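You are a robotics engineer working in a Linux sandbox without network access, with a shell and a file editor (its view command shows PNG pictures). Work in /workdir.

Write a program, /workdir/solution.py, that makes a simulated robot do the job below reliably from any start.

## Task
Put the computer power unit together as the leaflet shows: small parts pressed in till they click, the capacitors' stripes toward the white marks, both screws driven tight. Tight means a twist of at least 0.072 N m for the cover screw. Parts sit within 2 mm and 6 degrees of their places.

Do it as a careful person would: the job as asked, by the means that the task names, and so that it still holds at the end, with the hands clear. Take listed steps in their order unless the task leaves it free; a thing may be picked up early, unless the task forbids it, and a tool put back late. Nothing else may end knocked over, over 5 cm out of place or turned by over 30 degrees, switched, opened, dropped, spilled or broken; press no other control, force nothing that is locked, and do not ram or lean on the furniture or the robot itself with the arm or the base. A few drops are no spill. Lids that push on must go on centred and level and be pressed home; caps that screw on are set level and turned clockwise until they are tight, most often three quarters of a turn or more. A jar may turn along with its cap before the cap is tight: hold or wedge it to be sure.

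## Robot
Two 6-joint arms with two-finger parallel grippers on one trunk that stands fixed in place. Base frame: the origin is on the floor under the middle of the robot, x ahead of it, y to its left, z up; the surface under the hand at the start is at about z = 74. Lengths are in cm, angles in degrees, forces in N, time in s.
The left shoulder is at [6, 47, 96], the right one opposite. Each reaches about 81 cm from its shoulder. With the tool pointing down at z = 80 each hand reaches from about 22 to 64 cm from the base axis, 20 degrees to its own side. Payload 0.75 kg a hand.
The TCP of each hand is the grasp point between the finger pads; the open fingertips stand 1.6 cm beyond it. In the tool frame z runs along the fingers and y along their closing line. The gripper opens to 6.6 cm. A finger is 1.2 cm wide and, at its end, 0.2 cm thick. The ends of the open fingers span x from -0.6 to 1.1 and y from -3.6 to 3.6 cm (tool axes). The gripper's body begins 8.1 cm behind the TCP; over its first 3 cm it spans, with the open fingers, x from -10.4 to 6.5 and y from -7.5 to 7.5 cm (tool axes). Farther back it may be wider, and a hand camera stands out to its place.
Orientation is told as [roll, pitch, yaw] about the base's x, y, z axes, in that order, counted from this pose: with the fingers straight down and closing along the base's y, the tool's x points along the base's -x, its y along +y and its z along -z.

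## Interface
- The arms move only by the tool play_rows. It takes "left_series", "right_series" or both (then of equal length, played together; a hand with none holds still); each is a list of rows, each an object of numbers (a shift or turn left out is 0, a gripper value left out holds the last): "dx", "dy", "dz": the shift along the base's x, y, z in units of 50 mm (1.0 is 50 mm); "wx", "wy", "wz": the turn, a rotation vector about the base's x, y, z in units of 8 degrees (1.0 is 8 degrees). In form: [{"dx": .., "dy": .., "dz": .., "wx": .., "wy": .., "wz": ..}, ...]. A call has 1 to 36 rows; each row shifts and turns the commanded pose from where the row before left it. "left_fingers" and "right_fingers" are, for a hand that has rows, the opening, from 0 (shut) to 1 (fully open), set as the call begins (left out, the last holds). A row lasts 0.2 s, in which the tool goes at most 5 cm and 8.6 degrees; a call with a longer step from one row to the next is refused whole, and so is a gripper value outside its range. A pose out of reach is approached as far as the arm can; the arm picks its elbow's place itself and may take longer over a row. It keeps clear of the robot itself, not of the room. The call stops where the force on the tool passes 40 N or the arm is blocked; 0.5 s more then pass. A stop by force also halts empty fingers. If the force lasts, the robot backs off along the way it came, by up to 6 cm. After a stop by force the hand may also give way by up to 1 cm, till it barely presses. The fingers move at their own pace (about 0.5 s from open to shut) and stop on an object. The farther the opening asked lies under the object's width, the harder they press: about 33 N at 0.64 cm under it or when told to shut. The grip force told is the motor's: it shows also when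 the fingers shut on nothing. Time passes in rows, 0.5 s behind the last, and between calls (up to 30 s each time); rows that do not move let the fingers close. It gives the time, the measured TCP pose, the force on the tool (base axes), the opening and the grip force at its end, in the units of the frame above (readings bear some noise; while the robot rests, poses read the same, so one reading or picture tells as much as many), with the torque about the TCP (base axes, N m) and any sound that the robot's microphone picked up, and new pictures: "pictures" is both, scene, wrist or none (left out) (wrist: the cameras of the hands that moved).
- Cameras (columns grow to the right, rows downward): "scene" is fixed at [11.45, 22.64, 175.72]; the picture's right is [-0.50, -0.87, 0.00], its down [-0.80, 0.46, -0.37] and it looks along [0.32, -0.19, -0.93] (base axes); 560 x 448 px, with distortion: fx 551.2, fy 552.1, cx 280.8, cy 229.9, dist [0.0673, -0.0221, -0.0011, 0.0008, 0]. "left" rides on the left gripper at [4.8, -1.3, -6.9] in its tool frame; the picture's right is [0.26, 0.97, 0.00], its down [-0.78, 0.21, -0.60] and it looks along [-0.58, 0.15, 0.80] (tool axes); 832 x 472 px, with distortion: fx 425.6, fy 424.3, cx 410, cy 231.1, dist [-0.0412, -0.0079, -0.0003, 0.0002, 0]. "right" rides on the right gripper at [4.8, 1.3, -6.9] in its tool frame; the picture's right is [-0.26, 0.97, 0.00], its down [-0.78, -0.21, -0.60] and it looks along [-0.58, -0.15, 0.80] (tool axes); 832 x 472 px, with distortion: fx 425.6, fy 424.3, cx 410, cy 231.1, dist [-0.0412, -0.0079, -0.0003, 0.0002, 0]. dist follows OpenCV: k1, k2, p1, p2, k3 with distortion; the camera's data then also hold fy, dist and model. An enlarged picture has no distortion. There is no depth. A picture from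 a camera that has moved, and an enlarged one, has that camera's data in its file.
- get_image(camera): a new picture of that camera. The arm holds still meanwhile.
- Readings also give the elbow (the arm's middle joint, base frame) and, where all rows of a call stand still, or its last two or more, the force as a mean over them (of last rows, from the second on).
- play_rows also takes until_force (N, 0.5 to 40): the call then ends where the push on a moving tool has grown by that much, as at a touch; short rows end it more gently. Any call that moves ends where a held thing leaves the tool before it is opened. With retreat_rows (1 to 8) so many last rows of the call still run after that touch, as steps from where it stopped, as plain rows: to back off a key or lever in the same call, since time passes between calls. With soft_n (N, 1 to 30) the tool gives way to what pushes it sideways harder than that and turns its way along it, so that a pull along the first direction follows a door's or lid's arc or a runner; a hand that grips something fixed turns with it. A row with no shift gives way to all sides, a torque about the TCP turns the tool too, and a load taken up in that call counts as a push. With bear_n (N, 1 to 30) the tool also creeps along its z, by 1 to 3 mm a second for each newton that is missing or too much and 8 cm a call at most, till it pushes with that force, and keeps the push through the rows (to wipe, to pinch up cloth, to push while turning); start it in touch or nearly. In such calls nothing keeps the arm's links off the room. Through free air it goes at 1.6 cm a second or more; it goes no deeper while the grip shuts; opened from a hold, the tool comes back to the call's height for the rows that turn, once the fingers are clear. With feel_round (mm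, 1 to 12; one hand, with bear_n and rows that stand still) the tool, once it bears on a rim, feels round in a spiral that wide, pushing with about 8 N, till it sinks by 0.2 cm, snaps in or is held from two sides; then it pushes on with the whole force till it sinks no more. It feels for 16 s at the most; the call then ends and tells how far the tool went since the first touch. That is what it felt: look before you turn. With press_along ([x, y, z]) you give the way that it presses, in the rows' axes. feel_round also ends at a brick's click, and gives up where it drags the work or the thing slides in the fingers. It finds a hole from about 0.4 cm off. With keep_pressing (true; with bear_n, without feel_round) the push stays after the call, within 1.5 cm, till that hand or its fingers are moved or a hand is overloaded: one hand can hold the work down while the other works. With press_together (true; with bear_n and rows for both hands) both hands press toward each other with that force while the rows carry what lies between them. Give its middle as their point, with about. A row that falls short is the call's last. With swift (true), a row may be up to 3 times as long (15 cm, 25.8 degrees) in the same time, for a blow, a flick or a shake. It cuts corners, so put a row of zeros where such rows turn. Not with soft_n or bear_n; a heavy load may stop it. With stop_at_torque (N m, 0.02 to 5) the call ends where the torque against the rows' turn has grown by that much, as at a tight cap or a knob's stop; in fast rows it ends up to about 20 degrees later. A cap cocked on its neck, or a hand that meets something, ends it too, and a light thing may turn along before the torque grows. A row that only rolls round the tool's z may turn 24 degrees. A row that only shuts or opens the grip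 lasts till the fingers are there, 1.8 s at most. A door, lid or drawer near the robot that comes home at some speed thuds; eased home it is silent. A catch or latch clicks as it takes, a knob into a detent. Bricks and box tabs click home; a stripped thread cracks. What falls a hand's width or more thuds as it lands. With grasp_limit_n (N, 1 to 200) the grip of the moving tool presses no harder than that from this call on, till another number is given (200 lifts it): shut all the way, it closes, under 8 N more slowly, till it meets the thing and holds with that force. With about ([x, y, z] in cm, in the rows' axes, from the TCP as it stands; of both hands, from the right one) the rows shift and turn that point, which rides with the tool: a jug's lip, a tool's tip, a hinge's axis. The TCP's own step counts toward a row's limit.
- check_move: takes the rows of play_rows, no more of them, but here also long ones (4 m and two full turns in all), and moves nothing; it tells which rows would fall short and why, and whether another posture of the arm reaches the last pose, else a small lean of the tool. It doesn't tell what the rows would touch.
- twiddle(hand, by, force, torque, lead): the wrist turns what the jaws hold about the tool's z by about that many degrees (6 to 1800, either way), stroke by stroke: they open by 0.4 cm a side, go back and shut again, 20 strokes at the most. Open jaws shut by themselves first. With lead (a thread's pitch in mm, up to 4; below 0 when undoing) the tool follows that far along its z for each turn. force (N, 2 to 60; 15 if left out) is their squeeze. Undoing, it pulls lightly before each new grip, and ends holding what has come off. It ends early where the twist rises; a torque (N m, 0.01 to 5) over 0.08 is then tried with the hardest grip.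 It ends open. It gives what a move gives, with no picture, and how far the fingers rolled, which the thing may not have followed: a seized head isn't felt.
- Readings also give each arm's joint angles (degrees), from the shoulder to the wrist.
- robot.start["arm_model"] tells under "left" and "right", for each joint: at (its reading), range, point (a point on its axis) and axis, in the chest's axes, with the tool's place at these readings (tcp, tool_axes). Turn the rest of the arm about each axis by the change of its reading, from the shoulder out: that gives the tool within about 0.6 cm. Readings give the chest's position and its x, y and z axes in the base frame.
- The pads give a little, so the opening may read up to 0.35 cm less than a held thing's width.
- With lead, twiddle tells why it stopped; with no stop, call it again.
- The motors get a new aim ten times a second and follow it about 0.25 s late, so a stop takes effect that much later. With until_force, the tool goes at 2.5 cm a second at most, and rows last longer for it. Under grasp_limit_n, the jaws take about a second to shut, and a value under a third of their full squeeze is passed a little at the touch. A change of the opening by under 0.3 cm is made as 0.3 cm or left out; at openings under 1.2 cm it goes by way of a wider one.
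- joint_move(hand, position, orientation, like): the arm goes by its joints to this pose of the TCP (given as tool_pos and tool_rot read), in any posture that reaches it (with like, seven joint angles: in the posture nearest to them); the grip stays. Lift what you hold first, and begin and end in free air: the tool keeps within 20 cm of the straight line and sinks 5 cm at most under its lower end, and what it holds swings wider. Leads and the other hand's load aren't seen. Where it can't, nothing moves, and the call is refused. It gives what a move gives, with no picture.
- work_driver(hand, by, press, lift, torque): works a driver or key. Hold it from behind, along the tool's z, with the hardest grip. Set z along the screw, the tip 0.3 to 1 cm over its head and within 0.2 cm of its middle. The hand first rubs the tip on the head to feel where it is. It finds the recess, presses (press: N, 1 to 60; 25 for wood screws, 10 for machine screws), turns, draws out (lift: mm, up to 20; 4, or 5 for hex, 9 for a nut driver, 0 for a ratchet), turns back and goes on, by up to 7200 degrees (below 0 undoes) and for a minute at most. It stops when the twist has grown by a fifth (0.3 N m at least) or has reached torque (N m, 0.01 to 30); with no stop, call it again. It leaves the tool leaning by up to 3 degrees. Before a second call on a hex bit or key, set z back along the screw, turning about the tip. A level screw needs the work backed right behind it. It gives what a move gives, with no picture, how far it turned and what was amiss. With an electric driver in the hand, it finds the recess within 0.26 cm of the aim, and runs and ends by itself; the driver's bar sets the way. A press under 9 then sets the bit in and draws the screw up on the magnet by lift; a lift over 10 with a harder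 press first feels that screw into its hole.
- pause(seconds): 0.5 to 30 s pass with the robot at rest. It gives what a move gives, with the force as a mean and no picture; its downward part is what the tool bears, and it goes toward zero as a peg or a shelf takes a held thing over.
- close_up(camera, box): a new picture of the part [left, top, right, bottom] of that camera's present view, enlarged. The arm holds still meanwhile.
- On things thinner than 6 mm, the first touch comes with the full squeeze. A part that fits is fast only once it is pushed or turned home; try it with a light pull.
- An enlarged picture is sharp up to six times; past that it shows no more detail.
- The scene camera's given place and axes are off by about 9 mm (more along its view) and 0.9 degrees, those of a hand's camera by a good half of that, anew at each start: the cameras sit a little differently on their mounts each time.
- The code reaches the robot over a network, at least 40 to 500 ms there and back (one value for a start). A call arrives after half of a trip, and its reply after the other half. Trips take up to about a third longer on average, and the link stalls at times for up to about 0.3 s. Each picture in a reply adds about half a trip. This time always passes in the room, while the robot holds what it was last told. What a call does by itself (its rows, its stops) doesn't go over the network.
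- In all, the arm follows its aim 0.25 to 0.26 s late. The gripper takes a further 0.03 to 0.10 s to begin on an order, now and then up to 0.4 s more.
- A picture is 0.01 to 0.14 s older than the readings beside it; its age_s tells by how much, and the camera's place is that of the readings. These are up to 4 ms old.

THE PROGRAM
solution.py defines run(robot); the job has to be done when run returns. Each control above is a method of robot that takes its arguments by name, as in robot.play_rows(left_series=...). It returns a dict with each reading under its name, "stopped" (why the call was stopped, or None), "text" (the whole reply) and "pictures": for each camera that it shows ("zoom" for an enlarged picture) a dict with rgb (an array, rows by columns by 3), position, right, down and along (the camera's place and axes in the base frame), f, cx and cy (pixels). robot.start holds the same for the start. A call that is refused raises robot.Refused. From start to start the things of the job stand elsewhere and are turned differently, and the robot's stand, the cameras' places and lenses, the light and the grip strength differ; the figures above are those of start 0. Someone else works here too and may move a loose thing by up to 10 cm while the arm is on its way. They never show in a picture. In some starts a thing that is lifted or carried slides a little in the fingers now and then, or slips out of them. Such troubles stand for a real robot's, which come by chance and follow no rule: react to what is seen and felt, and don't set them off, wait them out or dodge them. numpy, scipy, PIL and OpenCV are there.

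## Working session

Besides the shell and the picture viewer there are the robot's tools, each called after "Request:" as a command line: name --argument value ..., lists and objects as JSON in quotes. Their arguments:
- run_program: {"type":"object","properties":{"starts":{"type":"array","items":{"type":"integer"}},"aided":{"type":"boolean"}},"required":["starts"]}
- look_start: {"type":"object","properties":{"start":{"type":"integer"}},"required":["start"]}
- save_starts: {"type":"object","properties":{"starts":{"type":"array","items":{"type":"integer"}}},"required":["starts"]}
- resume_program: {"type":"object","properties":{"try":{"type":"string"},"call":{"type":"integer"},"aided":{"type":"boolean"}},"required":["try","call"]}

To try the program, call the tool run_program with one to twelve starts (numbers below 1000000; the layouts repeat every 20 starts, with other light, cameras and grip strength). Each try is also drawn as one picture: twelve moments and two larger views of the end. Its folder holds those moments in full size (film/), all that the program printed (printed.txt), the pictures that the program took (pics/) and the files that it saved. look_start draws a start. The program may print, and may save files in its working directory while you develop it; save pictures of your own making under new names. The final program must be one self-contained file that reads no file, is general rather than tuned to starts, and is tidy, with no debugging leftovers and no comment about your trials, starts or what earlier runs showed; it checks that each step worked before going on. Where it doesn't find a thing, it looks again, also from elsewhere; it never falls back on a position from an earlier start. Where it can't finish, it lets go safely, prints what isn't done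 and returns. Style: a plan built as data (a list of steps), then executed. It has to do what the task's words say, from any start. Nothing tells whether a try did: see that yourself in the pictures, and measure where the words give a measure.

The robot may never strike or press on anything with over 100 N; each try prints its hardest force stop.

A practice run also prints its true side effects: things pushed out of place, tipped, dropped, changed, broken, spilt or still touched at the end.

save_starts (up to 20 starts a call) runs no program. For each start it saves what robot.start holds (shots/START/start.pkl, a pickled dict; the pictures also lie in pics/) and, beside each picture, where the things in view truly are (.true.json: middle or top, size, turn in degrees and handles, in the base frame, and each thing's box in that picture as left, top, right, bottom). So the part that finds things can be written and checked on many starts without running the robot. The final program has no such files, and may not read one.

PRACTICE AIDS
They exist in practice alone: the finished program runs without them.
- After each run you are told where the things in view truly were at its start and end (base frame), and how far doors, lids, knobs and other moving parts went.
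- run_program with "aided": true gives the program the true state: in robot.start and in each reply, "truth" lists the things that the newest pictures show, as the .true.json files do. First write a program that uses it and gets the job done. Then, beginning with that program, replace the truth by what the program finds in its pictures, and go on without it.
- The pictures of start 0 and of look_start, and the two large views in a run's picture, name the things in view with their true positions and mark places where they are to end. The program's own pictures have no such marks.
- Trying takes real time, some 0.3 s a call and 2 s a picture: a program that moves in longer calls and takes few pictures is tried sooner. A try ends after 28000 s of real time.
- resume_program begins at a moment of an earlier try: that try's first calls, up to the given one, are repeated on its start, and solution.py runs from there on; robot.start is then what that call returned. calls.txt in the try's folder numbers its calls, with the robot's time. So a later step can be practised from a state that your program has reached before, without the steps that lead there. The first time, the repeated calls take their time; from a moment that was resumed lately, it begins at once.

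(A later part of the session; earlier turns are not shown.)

```bash
cd /workdir; cat > tab.py <<'E'
import json,pickle,numpy as np
for s in range(20):
    d=json.load(open(f'shots/{s}/pics/000_scene.true.json'))['things']
    st=pickle.load(open(f'shots/{s}/start.pkl','rb'))
    b=[t for t in d if t['name']=='brown work board'][0]
    print('==',s,'board',b['centre'],b['yaw'],b['foot_top_z'],'cam',st['pictures']['scene']['position'], 'L',st['left_tool_pos'],'R',st['right_tool_pos'])
    for t in d:
        if t is b: continue
        print('   %-20s'%t['name'],np.round(np.array(t['centre'])-[b['centre'][0],b['centre'][1],b['foot_top_z'][0]],1),t['yaw'],t['tilt'],t['size'],t.get('handles',''))
E
python3 tab.py
```

```text
== 0 board [42.5, 5.5, 78.3] -90.0 [74.0, 82.7] cam [ 11.45  22.64 175.72] L [31.0, 17.02, 104.79] R [33.6, -10.73, 97.97]
   supply board         [ 6.  17.1  4.6] -90.0 0 [9.3, 12.4, 4.4] 
   case fan             [-7.1 31.9  5.2] 164.0 0 [2.5, 8.0, 8.0] 
   supply cover         [  4.9 -23.4   5.8] 69.0 0 [15.7, 14.4, 9.2] 
   ceramic fuse         [-11.5  17.    2.3] -90.0 0 [3.2, 0.6, 0.6] 
   copper choke         [ 1.1 32.1  1.8] -58.0 94 [1.4, 2.7, 3.3] 
   control card         [-11.5  26.5   3.8] -90.0 0 [3.6, 0.5, 4.6] 
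   capacitor            [-10.   -8.7   2.3] 76.0 90 [2.2, 2.1, 4.0] 
   capacitor            [ 9.9 35.6  2.3] -55.0 90 [2.2, 2.1, 4.0] 
   cover screw          [-4.8 -9.6  1.5] -167.0 78 [0.9, 0.9, 1.6] 
   cover screw          [ -7.3 -25.3   1.5] 155.0 78 [0.9, 0.9, 1.6] 
   cross screwdriver    [ -8.7 -31.4  11.4] -115.0 87 [20.4, 3.4, 3.1] [[33.9, -25.6, 91.1]]
   steel supply case    [ 1.  -0.1  5.3] -90.0 0 [15.2, 14.4, 8.3] 
   power unit leaflet   [29.6 -1.8 13.3] -86.0 0 [42.0, 19.3, 26.5] 
== 1 board [32.5, 10.5, 78.3] -90.0 [74.0, 82.7] cam [  6.1   12.78 176.24] L [31.78, 27.3, 110.99] R [28.6, -2.99, 104.82]
   supply board         [ 6.  17.1  4.6] -90.0 0 [9.3, 12.4, 4.4] 
   case fan             [ 3.3 37.1  5.2] 83.0 0 [2.5, 8.0, 8.0] 
   supply cover         [  6.1 -26.7   5.8] -81.0 0 [15.7, 14.4, 9.2] 
   ceramic fuse         [-11.5  17.    2.3] -90.0 0 [3.2, 0.6, 0.6] 
   copper choke         [10.6 32.9  1.8] -118.0 94 [1.4, 2.7, 3.3] 
   control card         [-11.5  26.5   3.8] -90.0 0 [3.6, 0.5, 4.6] 
   capacitor            [ -0.6 -14.1   2.3] -26.0 90 [2.2, 2.1, 4.0] 
   capacitor            [ 4.9 26.5  2.3] 93.0 90 [2.2, 2.1, 4.0] 
   cover screw          [-8.7 15.8  1.5] 138.0 78 [0.9, 0.9, 1.6] 
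   cover screw          [14.5  5.7  1.5] -18.0 78 [0.9, 0.9, 1.6] 
   cross screwdriver    [ -8.7 -31.4  11.4] -114.0 87 [20.4, 3.4, 3.1] [[23.9, -20.6, 91.1]]
   steel supply case    [ 1.  -0.1  5.3] -90.0 0 [15.2, 14.4, 8.3] 
   power unit leaflet   [31.1 -3.5 13.3] -91.0 0 [42.0, 19.3, 26.5] 
== 2 board [37.5, 0.5, 78.3] -90.0 [74.0, 82.7] cam [  2.82   3.05 175.38] L [32.14, 14.88, 105.93] R [25.98, -12.74, 109.39]
   supply board         [ 6.  17.1  4.6] -90.0 0 [9.3, 12.4, 4.4] 
   case fan             [-9.5 35.3  5.2] -114.0 0 [2.5, 8.0, 8.0] 
   supply cover         [  5.  -19.5   5.8] -90.0 0 [15.7, 14.4, 9.2] 
   ceramic fuse         [-11.5  17.    2.3] -90.0 0 [3.2, 0.6, 0.6] 
   copper choke         [-4.3 17.7  2. ] -54.0 98 [1.4, 2.7, 3.3] 
   control card         [-11.5  26.5   3.8] -90.0 0 [3.6, 0.5, 4.6] 
   capacitor            [13.4 -0.7  2.3] -7.0 90 [2.2, 2.1, 4.0] 
   capacitor            [-12.6  12.    2.3] -16.0 90 [2.2, 2.1, 4.0] 
   cover screw          [-11.7 -24.3   1.5] -151.0 78 [0.9, 0.9, 1.6] 
   cover screw          [13.   4.9  1.5] -16.0 78 [0.9, 0.9, 1.6] 
   cross screwdriver    [ -8.7 -31.4  11.4] -115.0 87 [20.4, 3.4, 3.1] [[28.9, -30.6, 91.1]]
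   steel supply case    [ 1.  -0.1  5.3] -90.0 0 [15.2, 14.4, 8.3] 
== 3 board [42.5, 0.5, 78.3] -90.0 [74.0, 82.7] cam [ 14.01 -81.08 115.13] L [31.38, 16.6, 110.32] R [38.19, -16.79, 97.95]
   supply board         [ 6.  17.1  4.6] -90.0 0 [9.3, 12.4, 4.4] 
   case fan             [11.8 33.7  5.2] 23.0 0 [2.5, 8.0, 8.0] 
   supply cover         [  3.6 -28.8   5.8] -96.0 0 [15.7, 14.4, 9.2] 
   ceramic fuse         [-11.5  17.    2.3] -90.0 0 [3.2, 0.6, 0.6] 
   copper choke         [-0.9 37.8  1.8] 163.0 94 [1.4, 2.7, 3.3] 
   control card         [-11.5  26.5   3.8] -90.0 0 [3.6, 0.5, 4.6] 
   capacitor            [ -9.9 -10.1   2.3] 2.0 90 [2.2, 2.1, 4.0] 
   capacitor            [-3.3 20.3  2.3] 6.0 90 [2.2, 2.1, 4.0] 
   cover screw          [-13.7 -20.2   1.5] 155.0 78 [0.9, 0.9, 1.6] 
   cover screw          [ -7.3 -25.2   1.5] -47.0 78 [0.9, 0.9, 1.6] 
   cross screwdriver    [ -8.7 -31.4  11.4] -115.0 87 [20.4, 3.4, 3.1] [[33.9, -30.6, 91.1]]
   steel supply case    [ 1.  -0.1  5.3] -90.0 0 [15.2, 14.4, 8.3] 
   power unit leaflet   [28.5 -3.9 13.3] -86.0 0 [42.0, 19.3, 26.5] 
== 4 board [42.5, 5.5, 78.3] -90.0 [74.0, 82.7] cam [-15.35 -39.45 191.89] L [37.96, 32.12, 107.74] R [34.59, -6.52, 101.45]
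   supply board         [ 6.  17.1  4.6] -90.0 0 [9.3, 12.4, 4.4] 
   case fan             [10.4 36.6  5.2] 115.0 0 [2.5, 8.0, 8.0] 
   supply cover         [  4.2 -20.5   5.8] 78.0 0 [15.7, 14.4, 9.2] 
   ceramic fuse         [-11.5  17.    2.3] -90.0 0 [3.2, 0.6, 0.6] 
   copper choke         [-12.4  12.3   1.8] 154.0 94 [1.4, 2.7, 3.3] 
   control card         [-11.5  26.5   3.8] -90.0 0 [3.6, 0.5, 4.6] 
   capacitor            [ 1.5 35.2  2.3] -24.0 90 [2.2, 2.1, 4.0] 
   capacitor            [13.1 -3.1  2.3] 176.0 90 [2.2, 2.1, 4.0] 
   cover screw          [-12.9 -15.1   1.5] -125.0 78 [0.9, 0.9, 1.6] 
   cover screw          [-13.3  -1.    1.5] 71.0 78 [0.9, 0.9, 1.6] 
   cross screwdriver    [ -8.7 -31.4  11.4] -115.0 87 [20.4, 3.4, 3.1] [[33.9, -25.6, 91.1]]
   steel supply case    [ 1.  -0.1  5.3] -90.0 0 [15.2, 14.4, 8.3] 
   power unit leaflet   [30.8 -6.4 13.3] -91.0 0 [42.0, 19.3, 26.5] 
== 5 board [47.5, 0.5, 78.3] -90.0 [74.0, 82.7] cam [-23.6  -66.   168.56] L [44.35, 29.33, 100.3] R [34.28, -8.02, 97.82]
   supply board         [ 6.  17.1  4.6] -90.0 0 [9.3, 12.4, 4.4] 
   case fan             [ 3.4 33.1  5.2] -121.0 0 [2.5, 8.0, 8.0] 
   supply cover         [  5.2 -23.2   5.8] -78.0 0 [15.7, 14.4, 9.2] 
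   ceramic fuse         [-11.5  17.    2.3] -90.0 0 [3.2, 0.6, 0.6] 
   copper choke         [-9.4  5.6  1.8] -46.0 94 [1.4, 2.7, 3.3] 
   control card         [-11.5  26.5   3.8] -90.0 0 [3.6, 0.5, 4.6] 
   capacitor            [-5.4 32.3  2.3] -177.0 90 [2.2, 2.1, 4.0] 
   capacitor            [-11.8   1.    2.3] 126.0 90 [2.2, 2.1, 4.0] 
   cover screw          [-11.8   9.6   1.5] 67.0 78 [0.9, 0.9, 1.6] 
   cover screw          [ -4.5 -11.4   1.5] -112.0 78 [0.9, 0.9, 1.6] 
   steel supply case    [ 1.  -0.1  5.3] -90.0 0 [15.2, 14.4, 8.3] 
   cross screwdriver    [ -8.7 -31.4  11.4] -115.0 87 [20.4, 3.4, 3.1] [[38.9, -30.6, 91.1]]
   power unit leaflet   [30.1  6.8 13.3] -86.0 0 [42.0, 19.3, 26.5] 
== 6 board [37.5, 0.5, 78.3] -90.0 [74.0, 82.7] cam [ 13.     5.01 177.2 ] L [35.45, 22.24, 104.87] R [33.04, -12.35, 100.47]
   supply board         [ 6.  17.1  4.6] -90.0 0 [9.3, 12.4, 4.4] 
   case fan             [10.  34.3  5.2] -138.0 0 [2.5, 8.0, 8.0] 
   supply cover         [  5.  -19.5   5.8] -90.0 0 [15.7, 14.4, 9.2] 
   ceramic fuse         [-11.5  17.    2.3] -90.0 0 [3.2, 0.6, 0.6] 
   copper choke         [-5.6 32.   1.8] -83.0 94 [1.4, 2.7, 3.3] 
   control card         [-11.5  26.5   3.8] -90.0 0 [3.6, 0.5, 4.6] 
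   capacitor            [ 6.1 10.   2.3] -108.0 90 [2.2, 2.1, 4.0] 
   capacitor            [13.1 -2.7  2.3] -45.0 90 [2.2, 2.1, 4.0] 
   cover screw          [-11.5 -17.    1.5] -104.0 78 [0.9, 0.9, 1.6] 
   cover screw          [-7.8 10.   1.5] -167.0 78 [0.9, 0.9, 1.6] 
   cross screwdriver    [ -8.7 -31.4  11.4] -115.0 87 [20.4, 3.4, 3.1] [[28.9, -30.6, 91.1]]
   steel supply case    [ 1.  -0.1  5.3] -90.0 0 [15.2, 14.4, 8.3] 
   power unit leaflet   [27.4 -9.8 13.3] -91.0 0 [42.0, 19.3, 26.5] 
== 7 board [37.5, 0.5, 78.3] -90.0 [74.0, 82.7] cam [-42.08 -61.88 212.91] L [32.7, 13.44, 105.55] R [33.03, -12.39, 97.91]
   supply board         [ 6.  17.1  4.6] -90.0 0 [9.3, 12.4, 4.4] 
   case fan             [-5.3 36.9  5.2] 116.0 0 [2.5, 8.0, 8.0] 
   supply cover         [  6.2 -20.8   5.8] 88.0 0 [15.7, 14.4, 9.2] 
   ceramic fuse         [-11.5  17.    2.3] -90.0 0 [3.2, 0.6, 0.6] 
   copper choke         [ 4.2 31.1  1.8] 78.0 94 [1.4, 2.7, 3.3] 
   control card         [-11.5  26.5   3.8] -90.0 0 [3.6, 0.5, 4.6] 
   capacitor            [13.3  0.3  2.3] 128.0 90 [2.2, 2.1, 4.0] 
   capacitor            [-11.   -8.5   2.3] -51.0 90 [2.2, 2.1, 4.0] 
   cover screw          [ -6.8 -24.9   1.5] -160.0 78 [0.9, 0.9, 1.6] 
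   cross screwdriver    [ -8.7 -31.4  11.4] -115.0 87 [20.4, 3.4, 3.1] [[28.9, -30.6, 91.1]]
   steel supply case    [ 1.  -0.1  5.3] -90.0 0 [15.2, 14.4, 8.3] 
   power unit leaflet   [29.9 -0.9 13.3] -93.0 0 [42.0, 19.3, 26.5] 
== 8 board [47.5, 0.5, 78.3] -90.0 [74.0, 82.7] cam [ 31.33 -64.14 153.74] L [35.77, 21.64, 104.41] R [28.03, -7.05, 106.11]
   supply board         [ 6.  17.1  4.6] -90.0 0 [9.3, 12.4, 4.4] 
   case fan             [12.  24.8  5.2] -94.0 0 [2.5, 8.0, 8.0] 
   supply cover         [  5.1 -29.2   5.8] -8.0 0 [15.7, 14.4, 9.2] 
   ceramic fuse         [-11.5  17.    2.3] -90.0 0 [3.2, 0.6, 0.6] 
   copper choke         [-13.4  -1.8   1.8] -50.0 94 [1.4, 2.7, 3.3] 
   control card         [-11.5  26.5   3.8] -90.0 0 [3.6, 0.5, 4.6] 
   capacitor            [ 1.  36.5  2.3] 141.0 90 [2.2, 2.1, 4.0] 
   capacitor            [-9.5 -6.5  2.3] 120.0 90 [2.2, 2.1, 4.0] 
   cover screw          [-10.2  -3.2   1.5] 144.0 78 [0.9, 0.9, 1.6] 
   cover screw          [-7.2 11.   1.5] -148.0 78 [0.9, 0.9, 1.6] 
   cross screwdriver    [ -8.7 -31.4  11.4] -114.0 87 [20.4, 3.4, 3.1] [[38.9, -30.6, 91.1]]
   steel supply case    [ 1.  -0.1  5.3] -90.0 0 [15.2, 14.4, 8.3] 
== 9 board [47.5, 0.5, 78.3] -90.0 [74.0, 82.7] cam [  8.33  -7.22 212.46] L [37.89, 17.63, 100.17] R [33.25, -11.62, 97.98]
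   supply board         [ 6.  17.1  4.6] -90.0 0 [9.3, 12.4, 4.4] 
   case fan             [ 3.9 34.2  5.2] -159.0 0 [2.5, 8.0, 8.0] 
   supply cover         [  6.9 -25.9   5.8] -90.0 0 [15.7, 14.4, 9.2] 
   ceramic fuse         [-11.5  17.    2.3] -90.0 0 [3.2, 0.6, 0.6] 
   copper choke         [-4.2 29.4  1.8] 142.0 94 [1.4, 2.7, 3.3] 
   control card         [-11.5  26.5   3.8] -90.0 0 [3.6, 0.5, 4.6] 
   capacitor            [-13.5  34.2   2.3] 161.0 90 [2.2, 2.1, 4.0] 
   capacitor            [-3.2 21.2  2.3] -12.0 90 [2.2, 2.1, 4.0] 
   cover screw          [ -5.9 -27.6   1.5] -56.0 78 [0.9, 0.9, 1.6] 
   cover screw          [-12.7  -4.3   1.5] -161.0 78 [0.9, 0.9, 1.6] 
   cross screwdriver    [ -8.7 -31.4  11.4] -115.0 87 [20.4, 3.4, 3.1] [[38.9, -30.6, 91.1]]
   steel supply case    [ 1.  -0.1  5.3] -90.0 0 [15.2, 14.4, 8.3] 
   power unit leaflet   [29.9  8.  13.3] -87.0 0 [42.0, 19.3, 26.5] 
== 10 board [42.5, 5.5, 78.3] -90.0 [74.0, 82.7] cam [ 20.93  -2.87 173.65] L [29.72, 19.23, 110.92] R [33.56, -10.86, 97.92]
   supply board         [ 6.  17.1  4.6] -90.0 0 [9.3, 12.4, 4.4] 
   case fan             [-9.3 32.6  5.2] 67.0 0 [2.5, 8.0, 8.0] 
   supply cover         [  5.  -19.5   5.8] -90.0 0 [15.7, 14.4, 9.2] 
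   ceramic fuse         [-11.5  17.    2.3] -90.0 0 [3.2, 0.6, 0.6] 
   copper choke         [13.2 27.8  1.8] 145.0 94 [1.4, 2.7, 3.3] 
   control card         [-11.5  26.5   3.8] -90.0 0 [3.6, 0.5, 4.6] 
   capacitor            [ -9.1 -10.    2.3] -128.0 90 [2.2, 2.1, 4.0] 
   capacitor            [12.7 -6.1  2.3] -39.0 90 [2.2, 2.1, 4.0] 
   cover screw          [-10.5   5.2   1.5] 115.0 78 [0.9, 0.9, 1.6] 
   cover screw          [ -4.8 -15.3   1.5] -28.0 78 [0.9, 0.9, 1.6] 
   cross screwdriver    [ -8.7 -31.4  11.4] -115.0 87 [20.4, 3.4, 3.1] [[33.9, -25.6, 91.1]]
   steel supply case    [ 1.  -0.1  5.3] -90.0 0 [15.2, 14.4, 8.3] 
   power unit leaflet   [29.8 -2.3 13.3] -91.0 0 [42.0, 19.3, 26.5] 
== 11 board [37.5, 10.5, 78.3] -90.0 [74.0, 82.7] cam [ -9.22 -70.19 223.04] L [38.78, 41.11, 104.91] R [28.58, 1.75, 97.69]
   supply board         [ 6.  17.1  4.6] -90.0 0 [9.3, 12.4, 4.4] 
   case fan             [14.5 29.3  5.2] 3.0 0 [2.5, 8.0, 8.0] 
   supply cover         [  5.  -19.5   5.8] -90.0 0 [15.7, 14.4, 9.2] 
   copper choke         [ 4.  33.6  1.8] -170.0 94 [1.4, 2.7, 3.3] 
   control card         [-11.5  26.5   3.8] -90.0 0 [3.6, 0.5, 4.6] 
   capacitor            [-11.1  31.6   2.3] 83.0 90 [2.2, 2.1, 4.0] 
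   capacitor            [ 9.2 35.8  2.3] -99.0 90 [2.2, 2.1, 4.0] 
   cover screw          [-8.3  6.1  1.5] 60.0 78 [0.9, 0.9, 1.6] 
   cover screw          [ -2.  -28.9   1.5] 143.0 78 [0.9, 0.9, 1.6] 
   steel supply case    [ 1.  -0.1  5.3] -90.0 0 [15.2, 14.4, 8.3] 
   cross screwdriver    [ -8.7 -31.4  11.4] -115.0 87 [20.4, 3.4, 3.1] [[28.9, -20.6, 91.1]]
   power unit leaflet   [29.6  2.8 13.3] -85.0 0 [42.0, 19.3, 26.5] 
== 12 board [47.5, 0.5, 78.3] -90.0 [74.0, 82.7] cam [ 24.79 -25.39 176.06] L [36.23, 20.86, 105.6] R [33.49, -11.01, 97.88]
   supply board         [ 6.  17.1  4.6] -90.0 0 [9.3, 12.4, 4.4] 
   case fan             [ 5.2 37.3  5.2] 86.0 0 [2.5, 8.0, 8.0] 
   supply cover         [  5.  -19.5   5.8] -90.0 0 [15.7, 14.4, 9.2] 
   ceramic fuse         [-11.5  17.    2.3] -90.0 0 [3.2, 0.6, 0.6] 
   copper choke         [-9.5  6.   1.8] 85.0 94 [1.4, 2.7, 3.3] 
   control card         [-11.5  26.5   3.8] -90.0 0 [3.6, 0.5, 4.6] 
   capacitor            [-3.3 33.9  2.3] 72.0 90 [2.2, 2.1, 4.0] 
   capacitor            [-12.    0.5   2.3] 13.0 90 [2.2, 2.1, 4.0] 
   cover screw          [-12.1 -24.5   1.5] -102.0 78 [0.9, 0.9, 1.6] 
   cross screwdriver    [ -8.7 -31.4  11.4] -115.0 87 [20.4, 3.4, 3.1] [[38.9, -30.6, 91.1]]
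   steel supply case    [ 1.  -0.1  5.3] -90.0 0 [15.2, 14.4, 8.3] 
   power unit leaflet   [ 28.5 -11.5  13.3] -85.0 0 [42.0, 19.3, 26.5] 
== 13 board [37.5, 0.5, 78.3] -90.0 [74.0, 82.7] cam [  5.38 -39.05 156.05] L [29.56, 19.61, 109.58] R [34.44, -6.98, 97.78]
   supply board         [ 6.  17.1  4.6] -90.0 0 [9.3, 12.4, 4.4] 
   case fan             [-3.1 36.1  5.2] 103.0 0 [2.5, 8.0, 8.0] 
   supply cover         [  5.  -19.5   5.8] -90.0 0 [15.7, 14.4, 9.2] 
   ceramic fuse         [-11.5  17.    2.3] -90.0 0 [3.2, 0.6, 0.6] 
   copper choke         [ 3.7 35.   1.8] -150.0 94 [1.4, 2.7, 3.3] 
   control card         [-11.5  26.5   3.8] -90.0 0 [3.6, 0.5, 4.6] 
   capacitor            [ 0.4 30.7  2.3] -62.0 90 [2.2, 2.1, 4.0] 
   capacitor            [-11.7   2.4   2.3] -95.0 90 [2.2, 2.1, 4.0] 
   cover screw          [-11.1  -3.3   1.5] 168.0 78 [0.9, 0.9, 1.6] 
   steel supply case    [ 1.  -0.1  5.3] -90.0 0 [15.2, 14.4, 8.3] 
   cross screwdriver    [ -8.7 -31.4  11.4] -115.0 87 [20.4, 3.4, 3.1] [[28.9, -30.6, 91.1]]
   power unit leaflet   [31.1  0.8 13.3] -96.0 0 [42.0, 19.3, 26.5] 
== 14 board [32.5, 5.5, 78.3] -90.0 [74.0, 82.7] cam [-12.04 -48.79 153.48] L [34.82, 32.39, 101.24] R [34.09, -8.85, 103.52]
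   supply board         [ 6.  17.1  4.6] -90.0 0 [9.3, 12.4, 4.4] 
   case fan             [ 2.5 37.9  5.2] -110.0 0 [2.5, 8.0, 8.0] 
   supply cover         [  5.1 -27.8   5.8] 70.0 0 [15.7, 14.4, 9.2] 
   ceramic fuse         [-11.5  17.    2.3] -90.0 0 [3.2, 0.6, 0.6] 
   copper choke         [-1.7 27.6  1.8] -151.0 94 [1.4, 2.7, 3.3] 
   control card         [-11.5  26.5   3.8] -90.0 0 [3.6, 0.5, 4.6] 
   capacitor            [-9.3  6.1  2.3] 134.0 90 [2.2, 2.1, 4.0] 
   capacitor            [-9.8  1.3  2.3] 139.0 90 [2.2, 2.1, 4.0] 
   cover screw          [11.5 -0.7  1.5] -98.0 78 [0.9, 0.9, 1.6] 
   cover screw          [-11.2  -7.    1.5] -158.0 78 [0.9, 0.9, 1.6] 
   cross screwdriver    [ -8.7 -31.4  11.4] -115.0 87 [20.4, 3.4, 3.1] [[23.9, -25.6, 91.1]]
   steel supply case    [ 1.  -0.1  5.3] -90.0 0 [15.2, 14.4, 8.3] 
   power unit leaflet   [28.7  0.9 13.3] -86.0 0 [42.0, 19.3, 26.5] 
== 15 board [42.5, 0.5, 78.3] -90.0 [74.0, 82.7] cam [ 22.69 -18.05 170.  ] L [34.49, 23.75, 108.81] R [28.68, -2.74, 103.52]
   supply board         [ 6.  17.1  4.6] -90.0 0 [9.3, 12.4, 4.4] 
   case fan             [13.3 31.5  5.2] -9.0 0 [2.5, 8.0, 8.0] 
   supply cover         [  0.9 -18.1   5.8] 83.0 0 [15.7, 14.4, 9.2] 
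   ceramic fuse         [-11.5  17.    2.3] -90.0 0 [3.2, 0.6, 0.6] 
   copper choke         [-6.  21.9  2.1] 108.0 84 [1.4, 2.7, 3.3] 
   control card         [-11.5  26.5   3.8] -90.0 0 [3.6, 0.5, 4.6] 
   capacitor            [ 0.3 29.2  2.3] 163.0 90 [2.2, 2.1, 4.0] 
   capacitor            [11.1  1.   2.3] 153.0 90 [2.2, 2.1, 4.0] 
   cover screw          [-13.2  20.2   1.5] -61.0 78 [0.9, 0.9, 1.6] 
   cover screw          [-12.7 -14.3   1.5] -153.0 78 [0.9, 0.9, 1.6] 
   steel supply case    [ 1.  -0.1  5.3] -90.0 0 [15.2, 14.4, 8.3] 
   cross screwdriver    [ -8.7 -31.4  11.4] -114.0 87 [20.4, 3.4, 3.1] [[33.9, -30.6, 91.1]]
== 16 board [37.5, 5.5, 78.3] -90.0 [74.0, 82.7] cam [ -0.53 -38.8  163.36] L [31.37, 16.42, 110.39] R [33.02, -12.38, 101.98]
   supply board         [ 6.  17.1  4.6] -90.0 0 [9.3, 12.4, 4.4] 
   case fan             [13.2 28.2  5.2] -164.0 0 [2.5, 8.0, 8.0] 
   supply cover         [  5.  -27.3   5.8] -118.0 0 [15.7, 14.4, 9.2] 
   ceramic fuse         [-11.5  17.    2.3] -90.0 0 [3.2, 0.6, 0.6] 
   copper choke         [-3.1 23.9  1.8] -91.0 94 [1.4, 2.7, 3.3] 
   control card         [-11.5  26.5   3.8] -90.0 0 [3.6, 0.5, 4.6] 
   capacitor            [-11.3 -15.9   2.3] 51.0 90 [2.2, 2.1, 4.0] 
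   capacitor            [-5.9 29.2  2.3] 85.0 90 [2.2, 2.1, 4.0] 
   cover screw          [ -9.5 -21.1   1.5] -163.0 78 [0.9, 0.9, 1.6] 
   cover screw          [-9.6 -8.5  1.5] -163.0 78 [0.9, 0.9, 1.6] 
   cross screwdriver    [ -8.7 -31.4  11.4] -114.0 87 [20.4, 3.4, 3.1] [[28.9, -25.6, 91.1]]
   steel supply case    [ 1.  -0.1  5.3] -90.0 0 [15.2, 14.4, 8.3] 
   power unit leaflet   [30.5  1.9 13.3] -86.0 0 [42.0, 19.3, 26.5] 
== 17 board [47.5, 0.5, 78.3] -90.0 [74.0, 82.7] cam [  5.32 -92.72 150.25] L [37.28, 18.93, 101.32] R [33.53, -10.85, 102.7]
   supply board         [ 6.  17.1  4.6] -90.0 0 [9.3, 12.4, 4.4] 
   case fan             [13.2 34.2  5.2] 128.0 0 [2.5, 8.0, 8.0] 
   supply cover         [  5.  -19.5   5.8] -90.0 0 [15.7, 14.4, 9.2] 
   ceramic fuse         [-11.5  17.    2.3] -90.0 0 [3.2, 0.6, 0.6] 
   copper choke         [-3.4 29.6  1.8] 158.0 94 [1.4, 2.7, 3.3] 
   control card         [-11.5  26.5   3.8] -90.0 0 [3.6, 0.5, 4.6] 
   capacitor            [12.7  7.7  2.3] 35.0 90 [2.2, 2.1, 4.0] 
   capacitor            [ 4.6 32.1  2.3] -31.0 90 [2.2, 2.1, 4.0] 
   cover screw          [-12.6 -21.9   1.5] -108.0 78 [0.9, 0.9, 1.6] 
   cover screw          [ -2.1 -29.2   1.5] -36.0 78 [0.9, 0.9, 1.6] 
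   cross screwdriver    [ -8.7 -31.4  11.4] -115.0 87 [20.4, 3.4, 3.1] [[38.9, -30.6, 91.1]]
   steel supply case    [ 1.  -0.1  5.3] -90.0 0 [15.2, 14.4, 8.3] 
== 18 board [47.5, 0.5, 78.3] -90.0 [74.0, 82.7] cam [  0.24 -41.07 156.23] L [37.18, 19.08, 101.2] R [38.36, -16.46, 97.87]
   supply board         [ 6.  17.1  4.6] -90.0 0 [9.3, 12.4, 4.4] 
   case fan             [-9.9 31.6  5.2] 94.0 0 [2.5, 8.0, 8.0] 
   supply cover         [  5.  -19.5   5.8] -90.0 0 [15.7, 14.4, 9.2] 
   ceramic fuse         [-11.5  17.    2.3] -90.0 0 [3.2, 0.6, 0.6] 
   copper choke         [ 4.3 33.1  1.8] -117.0 94 [1.4, 2.7, 3.3] 
   control card         [-11.5  26.5   3.8] -90.0 0 [3.6, 0.5, 4.6] 
   capacitor            [-11.6  -2.    2.3] 162.0 90 [2.2, 2.1, 4.0] 
   capacitor            [-7.1 10.7  2.3] 118.0 90 [2.2, 2.1, 4.0] 
   cover screw          [ -4.4 -12.    1.5] -23.0 78 [0.9, 0.9, 1.6] 
   cover screw          [ -6.1 -21.8   1.5] -11.0 78 [0.9, 0.9, 1.6] 
   cross screwdriver    [ -8.7 -31.4  11.4] -115.0 87 [20.4, 3.4, 3.1] [[38.9, -30.6, 91.1]]
   steel supply case    [ 1.  -0.1  5.3] -90.0 0 [15.2, 14.4, 8.3] 
   power unit leaflet   [ 28.2 -11.3  13.3] -94.0 0 [42.0, 19.3, 26.5] 
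== 19 board [42.5, 0.5, 78.3] -90.0 [74.0, 82.7] cam [  1.39  17.88 174.18] L [43.28, 31.65, 104.04] R [34.48, -6.89, 97.84]
   supply board         [ 6.  17.1  4.6] -90.0 0 [9.3, 12.4, 4.4] 
   case fan             [ 7.8 27.7  5.2] -172.0 0 [2.5, 8.0, 8.0] 
   supply cover         [  4.7 -23.    5.8] 115.0 0 [15.7, 14.4, 9.2] 
   ceramic fuse         [-11.5  17.    2.3] -90.0 0 [3.2, 0.6, 0.6] 
   copper choke         [-11.8   7.8   1.8] 53.0 94 [1.4, 2.7, 3.3] 
   control card         [-11.5  26.5   3.8] -90.0 0 [3.6, 0.5, 4.6] 
   capacitor            [ 0.5 35.6  2.3] -68.0 90 [2.2, 2.1, 4.0] 
   capacitor            [-4.2 32.   2.3] 40.0 90 [2.2, 2.1, 4.0] 
   cover screw          [-0.9 10.4  1.5] -123.0 78 [0.9, 0.9, 1.6] 
   cover screw          [-12.9 -22.    1.5] -139.0 78 [0.9, 0.9, 1.6] 
   steel supply case    [ 1.  -0.1  5.3] -90.0 0 [15.2, 14.4, 8.3] 
   cross screwdriver    [ -8.7 -31.4  11.4] -114.0 87 [20.4, 3.4, 3.1] [[33.9, -30.6, 91.1]]
   power unit leaflet   [27.8  6.5 13.3] -89.0 0 [42.0, 19.3, 26.5] 
```

```bash
cd /workdir; cat > solution.py <<'E'
import numpy as np
from PIL import Image
def run(robot):
    print(dir(robot))
    for i,box in enumerate([[200,0,470,150],[200,0,300,75],[265,0,365,75],[325,0,425,75],[380,0,480,75],[200,40,300,115],[265,40,365,115],[325,40,425,115],[380,40,480,115],[200,85,300,160],[280,85,380,160],[80,160,260,310],[180,165,260,245],[250,170,370,290],[130,240,250,310],[350,170,530,320]]):
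        r=robot.close_up(camera='scene',box=box)
        z=r['pictures']['zoom']
        print(i,{k:(v if k!='rgb' else v.shape) for k,v in z.items()}, r['time'])
    print(r['text'])
E
```

```text
(no output)
```

Request:
run_program --starts '[1]'

```text
start 1: the program crashed; ended at 0 s after 1 calls; force stops 0; side effects: none; picture: runs/003_start1/film.png
truly, at the start (base frame, cm): supply board middle [38.5, 27.6, 78.6], turned -90.0 degrees; case fan middle [35.8, 47.6, 79.2], turned 83.0 degrees; supply cover middle [38.6, -16.2, 79.8], turned -81.0 degrees; ceramic fuse middle [21.0, 27.5, 76.3], turned -90.0 degrees; copper choke middle [43.1, 43.4, 75.8], turned -118.0 degrees; control card middle [21.0, 37.0, 77.8], turned -90.0 degrees; capacitor middle [31.9, -3.6, 76.3], turned -26.0 degrees; capacitor middle [37.4, 37.0, 76.3], turned 93.0 degrees; cover screw middle [23.8, 26.3, 75.5], turned 138.0 degrees; cover screw middle [47.0, 16.2, 75.5], turned -18.0 degrees; cross screwdriver middle [23.8, -20.9, 85.4], turned -114.0 degrees; steel supply case middle [33.5, 10.4, 79.3], turned -90.0 degrees; brown work board middle [32.5, 10.5, 78.3], turned -90.0 degrees; power unit leaflet middle [63.6, 7.0, 87.3], turned -91.0 degrees
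truly, at the end (base frame, cm): supply board middle [38.5, 27.6, 78.6], turned -90.0 degrees; case fan middle [35.8, 47.6, 79.2], turned 83.0 degrees; supply cover middle [38.6, -16.2, 79.8], turned -81.0 degrees; ceramic fuse middle [21.0, 27.5, 76.3], turned -90.0 degrees; copper choke middle [43.1, 43.4, 75.8], turned -118.0 degrees; control card middle [21.0, 37.0, 77.8], turned -90.0 degrees; capacitor middle [31.9, -3.6, 76.3], turned -26.0 degrees; capacitor middle [37.4, 37.0, 76.3], turned 93.0 degrees; cover screw middle [23.8, 26.3, 75.5], turned 138.0 degrees; cover screw middle [47.0, 16.2, 75.5], turned -18.0 degrees; cross screwdriver middle [23.8, -20.9, 85.4], turned -114.0 degrees; steel supply case middle [33.5, 10.4, 79.3], turned -90.0 degrees; brown work board middle [32.5, 10.5, 78.3], turned -90.0 degrees; power unit leaflet middle [63.6, 7.0, 87.3], turned -91.0 degrees
['Refused', '__class__', '__delattr__', '__dict__', '__dir__', '__doc__', '__eq__', '__firstlineno__', '__format__', '__ge__', '__getattr__', '__getattribute__', '__getstate__', '__gt__', '__hash__', '__init__', '__init_subclass__', '__le__', '__lt__', '__module__', '__ne__', '__new__', '__reduce__', '__reduce_ex__', '__repr__', '__setattr__', '__sizeof__', '__static_attributes__', '__str__', '__subclasshook__', '__weakref__', '_answer', '_n', 'start']
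Traceback (most recent call last):
  File "solution.py", line 8, in run
    print(i,{k:(v if k!='rgb' else v.shape) for k,v in z.items()}, r['time'])
                                                                   ~^^^^^^^^
KeyError: 'time'
```

```bash
cd /workdir; sed -i "s/, r\['time'\])/)/" solution.py; cat solution.py
```

```text
import numpy as np
from PIL import Image
def run(robot):
    print(dir(robot))
    for i,box in enumerate([[200,0,470,150],[200,0,300,75],[265,0,365,75],[325,0,425,75],[380,0,480,75],[200,40,300,115],[265,40,365,115],[325,40,425,115],[380,40,480,115],[200,85,300,160],[280,85,380,160],[80,160,260,310],[180,165,260,245],[250,170,370,290],[130,240,250,310],[350,170,530,320]]):
        r=robot.close_up(camera='scene',box=box)
        z=r['pictures']['zoom']
        print(i,{k:(v if k!='rgb' else v.shape) for k,v in z.items()})
    print(r['text'])
```

Request:
run_program --starts '[1]'

```text
start 1: the program ran to its end; ended at 2 s after 16 calls; force stops 0; side effects: none; picture: runs/004_start1/film.png
truly, at the start (base frame, cm): supply board middle [38.5, 27.6, 78.6], turned -90.0 degrees; case fan middle [35.8, 47.6, 79.2], turned 83.0 degrees; supply cover middle [38.6, -16.2, 79.8], turned -81.0 degrees; ceramic fuse middle [21.0, 27.5, 76.3], turned -90.0 degrees; copper choke middle [43.1, 43.4, 75.8], turned -118.0 degrees; control card middle [21.0, 37.0, 77.8], turned -90.0 degrees; capacitor middle [31.9, -3.6, 76.3], turned -26.0 degrees; capacitor middle [37.4, 37.0, 76.3], turned 93.0 degrees; cover screw middle [23.8, 26.3, 75.5], turned 138.0 degrees; cover screw middle [47.0, 16.2, 75.5], turned -18.0 degrees; cross screwdriver middle [23.8, -20.9, 85.4], turned -114.0 degrees; steel supply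 case middle [33.5, 10.4, 79.3], turned -90.0 degrees; brown work board middle [32.5, 10.5, 78.3], turned -90.0 degrees; power unit leaflet middle [63.6, 7.0, 87.3], turned -91.0 degrees
truly, at the end (base frame, cm): supply board middle [38.5, 27.6, 78.6], turned -90.0 degrees; case fan middle [35.8, 47.6, 79.2], turned 83.0 degrees; supply cover middle [38.6, -16.2, 79.8], turned -81.0 degrees; ceramic fuse middle [21.0, 27.5, 76.3], turned -90.0 degrees; copper choke middle [43.1, 43.4, 75.8], turned -118.0 degrees; control card middle [21.0, 37.0, 77.8], turned -90.0 degrees; capacitor middle [31.9, -3.6, 76.3], turned -26.0 degrees; capacitor middle [37.4, 37.0, 76.3], turned 93.0 degrees; cover screw middle [23.8, 26.3, 75.5], turned 138.0 degrees; cover screw middle [47.0, 16.2, 75.5], turned -18.0 degrees; cross screwdriver middle [23.8, -20.9, 85.4], turned -114.0 degrees; steel supply case middle [33.5, 10.4, 79.3], turned -90.0 degrees; brown work board middle [32.5, 10.5, 78.3], turned -90.0 degrees; power unit leaflet middle [63.6, 7.0, 87.3], turned -91.0 degrees
': array([ 0.2705,  0.0054, -0.9627]), 'f': 3073.7, 'cx': 88.7, 'cy': 1072.7, 'age_s': 0.048, 'rgb': (445, 560, 3)}
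7 {'position': array([  6.1 ,  12.78, 176.24]), 'right': array([ 0.0201, -0.9998,  0.    ]), 'down': array([-0.9625, -0.0193, -0.2706]), 'along': array([ 0.2705,  0.0054, -0.9627]), 'f': 3081.3, 'cx': -246.9, 'cy': 1073.4, 'age_s': 0.022, 'rgb': (445, 560, 3)}
8 {'position': array([  6.1 ,  12.78, 176.24]), 'right': array([ 0.0201, -0.9998,  0.    ]), 'down': array([-0.9625, -0.0193, -0.2706]), 'along': array([ 0.2705,  0.0054, -0.9627]), 'f': 3099.0, 'cx': -556.8, 'cy': 1076.0, 'age_s': 0.043, 'rgb': (445, 560, 3)}
9 {'position': array([  6.1 ,  12.78, 176.24]), 'right': array([ 0.0201, -0.9998,  0.    ]), 'down': array([-0.9625, -0.0193, -0.2706]), 'along': array([ 0.2705,  0.0054, -0.9627]), 'f': 3063.7, 'cx': 452.3, 'cy': 821.4, 'age_s': 0.03, 'rgb': (445, 560, 3)}
10 {'position': array([  6.1 ,  12.78, 176.24]), 'right': array([ 0.0201, -0.9998,  0.    ]), 'down': array([-0.9625, -0.0193, -0.2706]), 'along': array([ 0.2705,  0.0054, -0.9627]), 'f': 3068.7, 'cx': 4.4, 'cy': 822.2, 'age_s': 0.027, 'rgb': (445, 560, 3)}
11 {'position': array([  6.1 ,  12.78, 176.24]), 'right': array([ 0.0201, -0.9998,  0.    ]), 'down': array([-0.9625, -0.0193, -0.2706]), 'along': array([ 0.2705,  0.0054, -0.9627]), 'f': 1626.5, 'cx': 607.7, 'cy': 207.4, 'age_s': 0.048, 'rgb': (445, 560, 3)}
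12 {'position': array([  6.1 ,  12.78, 176.24]), 'right': array([ 0.0201, -0.9998,  0.    ]), 'down': array([-0.9625, -0.0193, -0.2706]), 'along': array([ 0.2705,  0.0054, -0.9627]), 'f': 3050.6, 'cx': 619.1, 'cy': 361.4, 'age_s': 0.022, 'rgb': (445, 560, 3)}
13 {'position': array([  6.1 ,  12.78, 176.24]), 'right': array([ 0.0201, -0.9998,  0.    ]), 'down': array([-0.9625, -0.0193, -0.2706]), 'along': array([ 0.2705,  0.0054, -0.9627]), 'f': 2031.7, 'cx': 171.6, 'cy': 222.1, 'age_s': 0.019, 'rgb': (445, 560, 3)}
14 {'position': array([  6.1 ,  12.78, 176.24]), 'right': array([ 0.0201, -0.9998,  0.    ]), 'down': array([-0.9625, -0.0193, -0.2706]), 'along': array([ 0.2705,  0.0054, -0.9627]), 'f': 2561.0, 'cx': 704.4, 'cy': 11.6, 'age_s': 0.039, 'rgb': (445, 560, 3)}
15 {'position': array([  6.1 ,  12.78, 176.24]), 'right': array([ 0.0201, -0.9998,  0.    ]), 'down': array([-0.9625, -0.0193, -0.2706]), 'along': array([ 0.2705,  0.0054, -0.9627]), 'f': 1628.2, 'cx': -189.4, 'cy': 177.8, 'age_s': 0.027, 'rgb': (445, 560, 3)}
2.98 times; it has an f, cx and cy of its own
```

```bash
cd /workdir; ls runs/004_start1 runs/004_start1/*; cat runs/004_start1/calls.txt | head; cat > mont.py <<'E'
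import sys
from PIL import Image
def mont(fs,out,cols=3,scale=1.0):
    ims=[Image.open(f).convert('RGB') for f in fs]
    ims=[i.resize((int(i.width*scale),int(i.height*scale)),Image.LANCZOS) for i in ims]
    w=max(i.width for i in ims);h=max(i.height for i in ims)
    rows=(len(ims)+cols-1)//cols
    M=Image.new('RGB',(w*cols,h*rows))
    for k,i in enumerate(ims): M.paste(i,((k%cols)*w,(k//cols)*h))
    M.save(out)
if __name__=='__main__':
    mont(sys.argv[4:],sys.argv[1],int(sys.argv[2]),float(sys.argv[3]))
E
mkdir -p v; ls runs/004_start1/pics/*zoom*.png
```

```text
runs/004_start1/calls.txt
runs/004_start1/film.png
runs/004_start1/printed.txt
runs/004_start1/solution.py

runs/004_start1:
calls.txt
film
film.png
pics
printed.txt
solution.py

runs/004_start1/film:
00_0s.png
01_0s.png
02_0s.png
03_0s.png
04_0s.png
05_0s.png
06_2s.png
07_2s.png
08_2s.png
09_2s.png
10_2s.png
11_2s.png

runs/004_start1/pics:
000_left.json
000_left.png
000_right.json
000_right.png
000_scene.json
000_scene.png
001_zoom.json
001_zoom.png
002_zoom.json
002_zoom.png
003_zoom.json
003_zoom.png
004_zoom.json
004_zoom.png
005_zoom.json
005_zoom.png
006_zoom.json
006_zoom.png
007_zoom.json
007_zoom.png
008_zoom.json
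008_zoom.png
009_zoom.json
009_zoom.png
010_zoom.json
010_zoom.png
011_zoom.json
011_zoom.png
012_zoom.json
012_zoom.png
013_zoom.json
013_zoom.png
014_zoom.json
014_zoom.png
015_zoom.json
015_zoom.png
016_zoom.json
016_zoom.png
1 0.1 s close_up
2 0.2 s close_up
3 0.3 s close_up
4 0.5 s close_up
5 0.6 s close_up
6 0.7 s close_up
7 0.8 s close_up
8 1.0 s close_up
9 1.1 s close_up
10 1.2 s close_up
runs/004_start1/pics/001_zoom.png
runs/004_start1/pics/002_zoom.png
runs/004_start1/pics/003_zoom.png
runs/004_start1/pics/004_zoom.png
runs/004_start1/pics/005_zoom.png
runs/004_start1/pics/006_zoom.png
runs/004_start1/pics/007_zoom.png
runs/004_start1/pics/008_zoom.png
runs/004_start1/pics/009_zoom.png
runs/004_start1/pics/010_zoom.png
runs/004_start1/pics/011_zoom.png
runs/004_start1/pics/012_zoom.png
runs/004_start1/pics/013_zoom.png
runs/004_start1/pics/014_zoom.png
runs/004_start1/pics/015_zoom.png
runs/004_start1/pics/016_zoom.png
```

```bash
cd /workdir; P=runs/004_start1/pics; python3 mont.py v/a.png 3 1 $P/00[2-9]_zoom.png $P/010_zoom.png; python3 mont.py v/b.png 3 1 $P/01[1-6]_zoom.png
```

```text
(no output)
```

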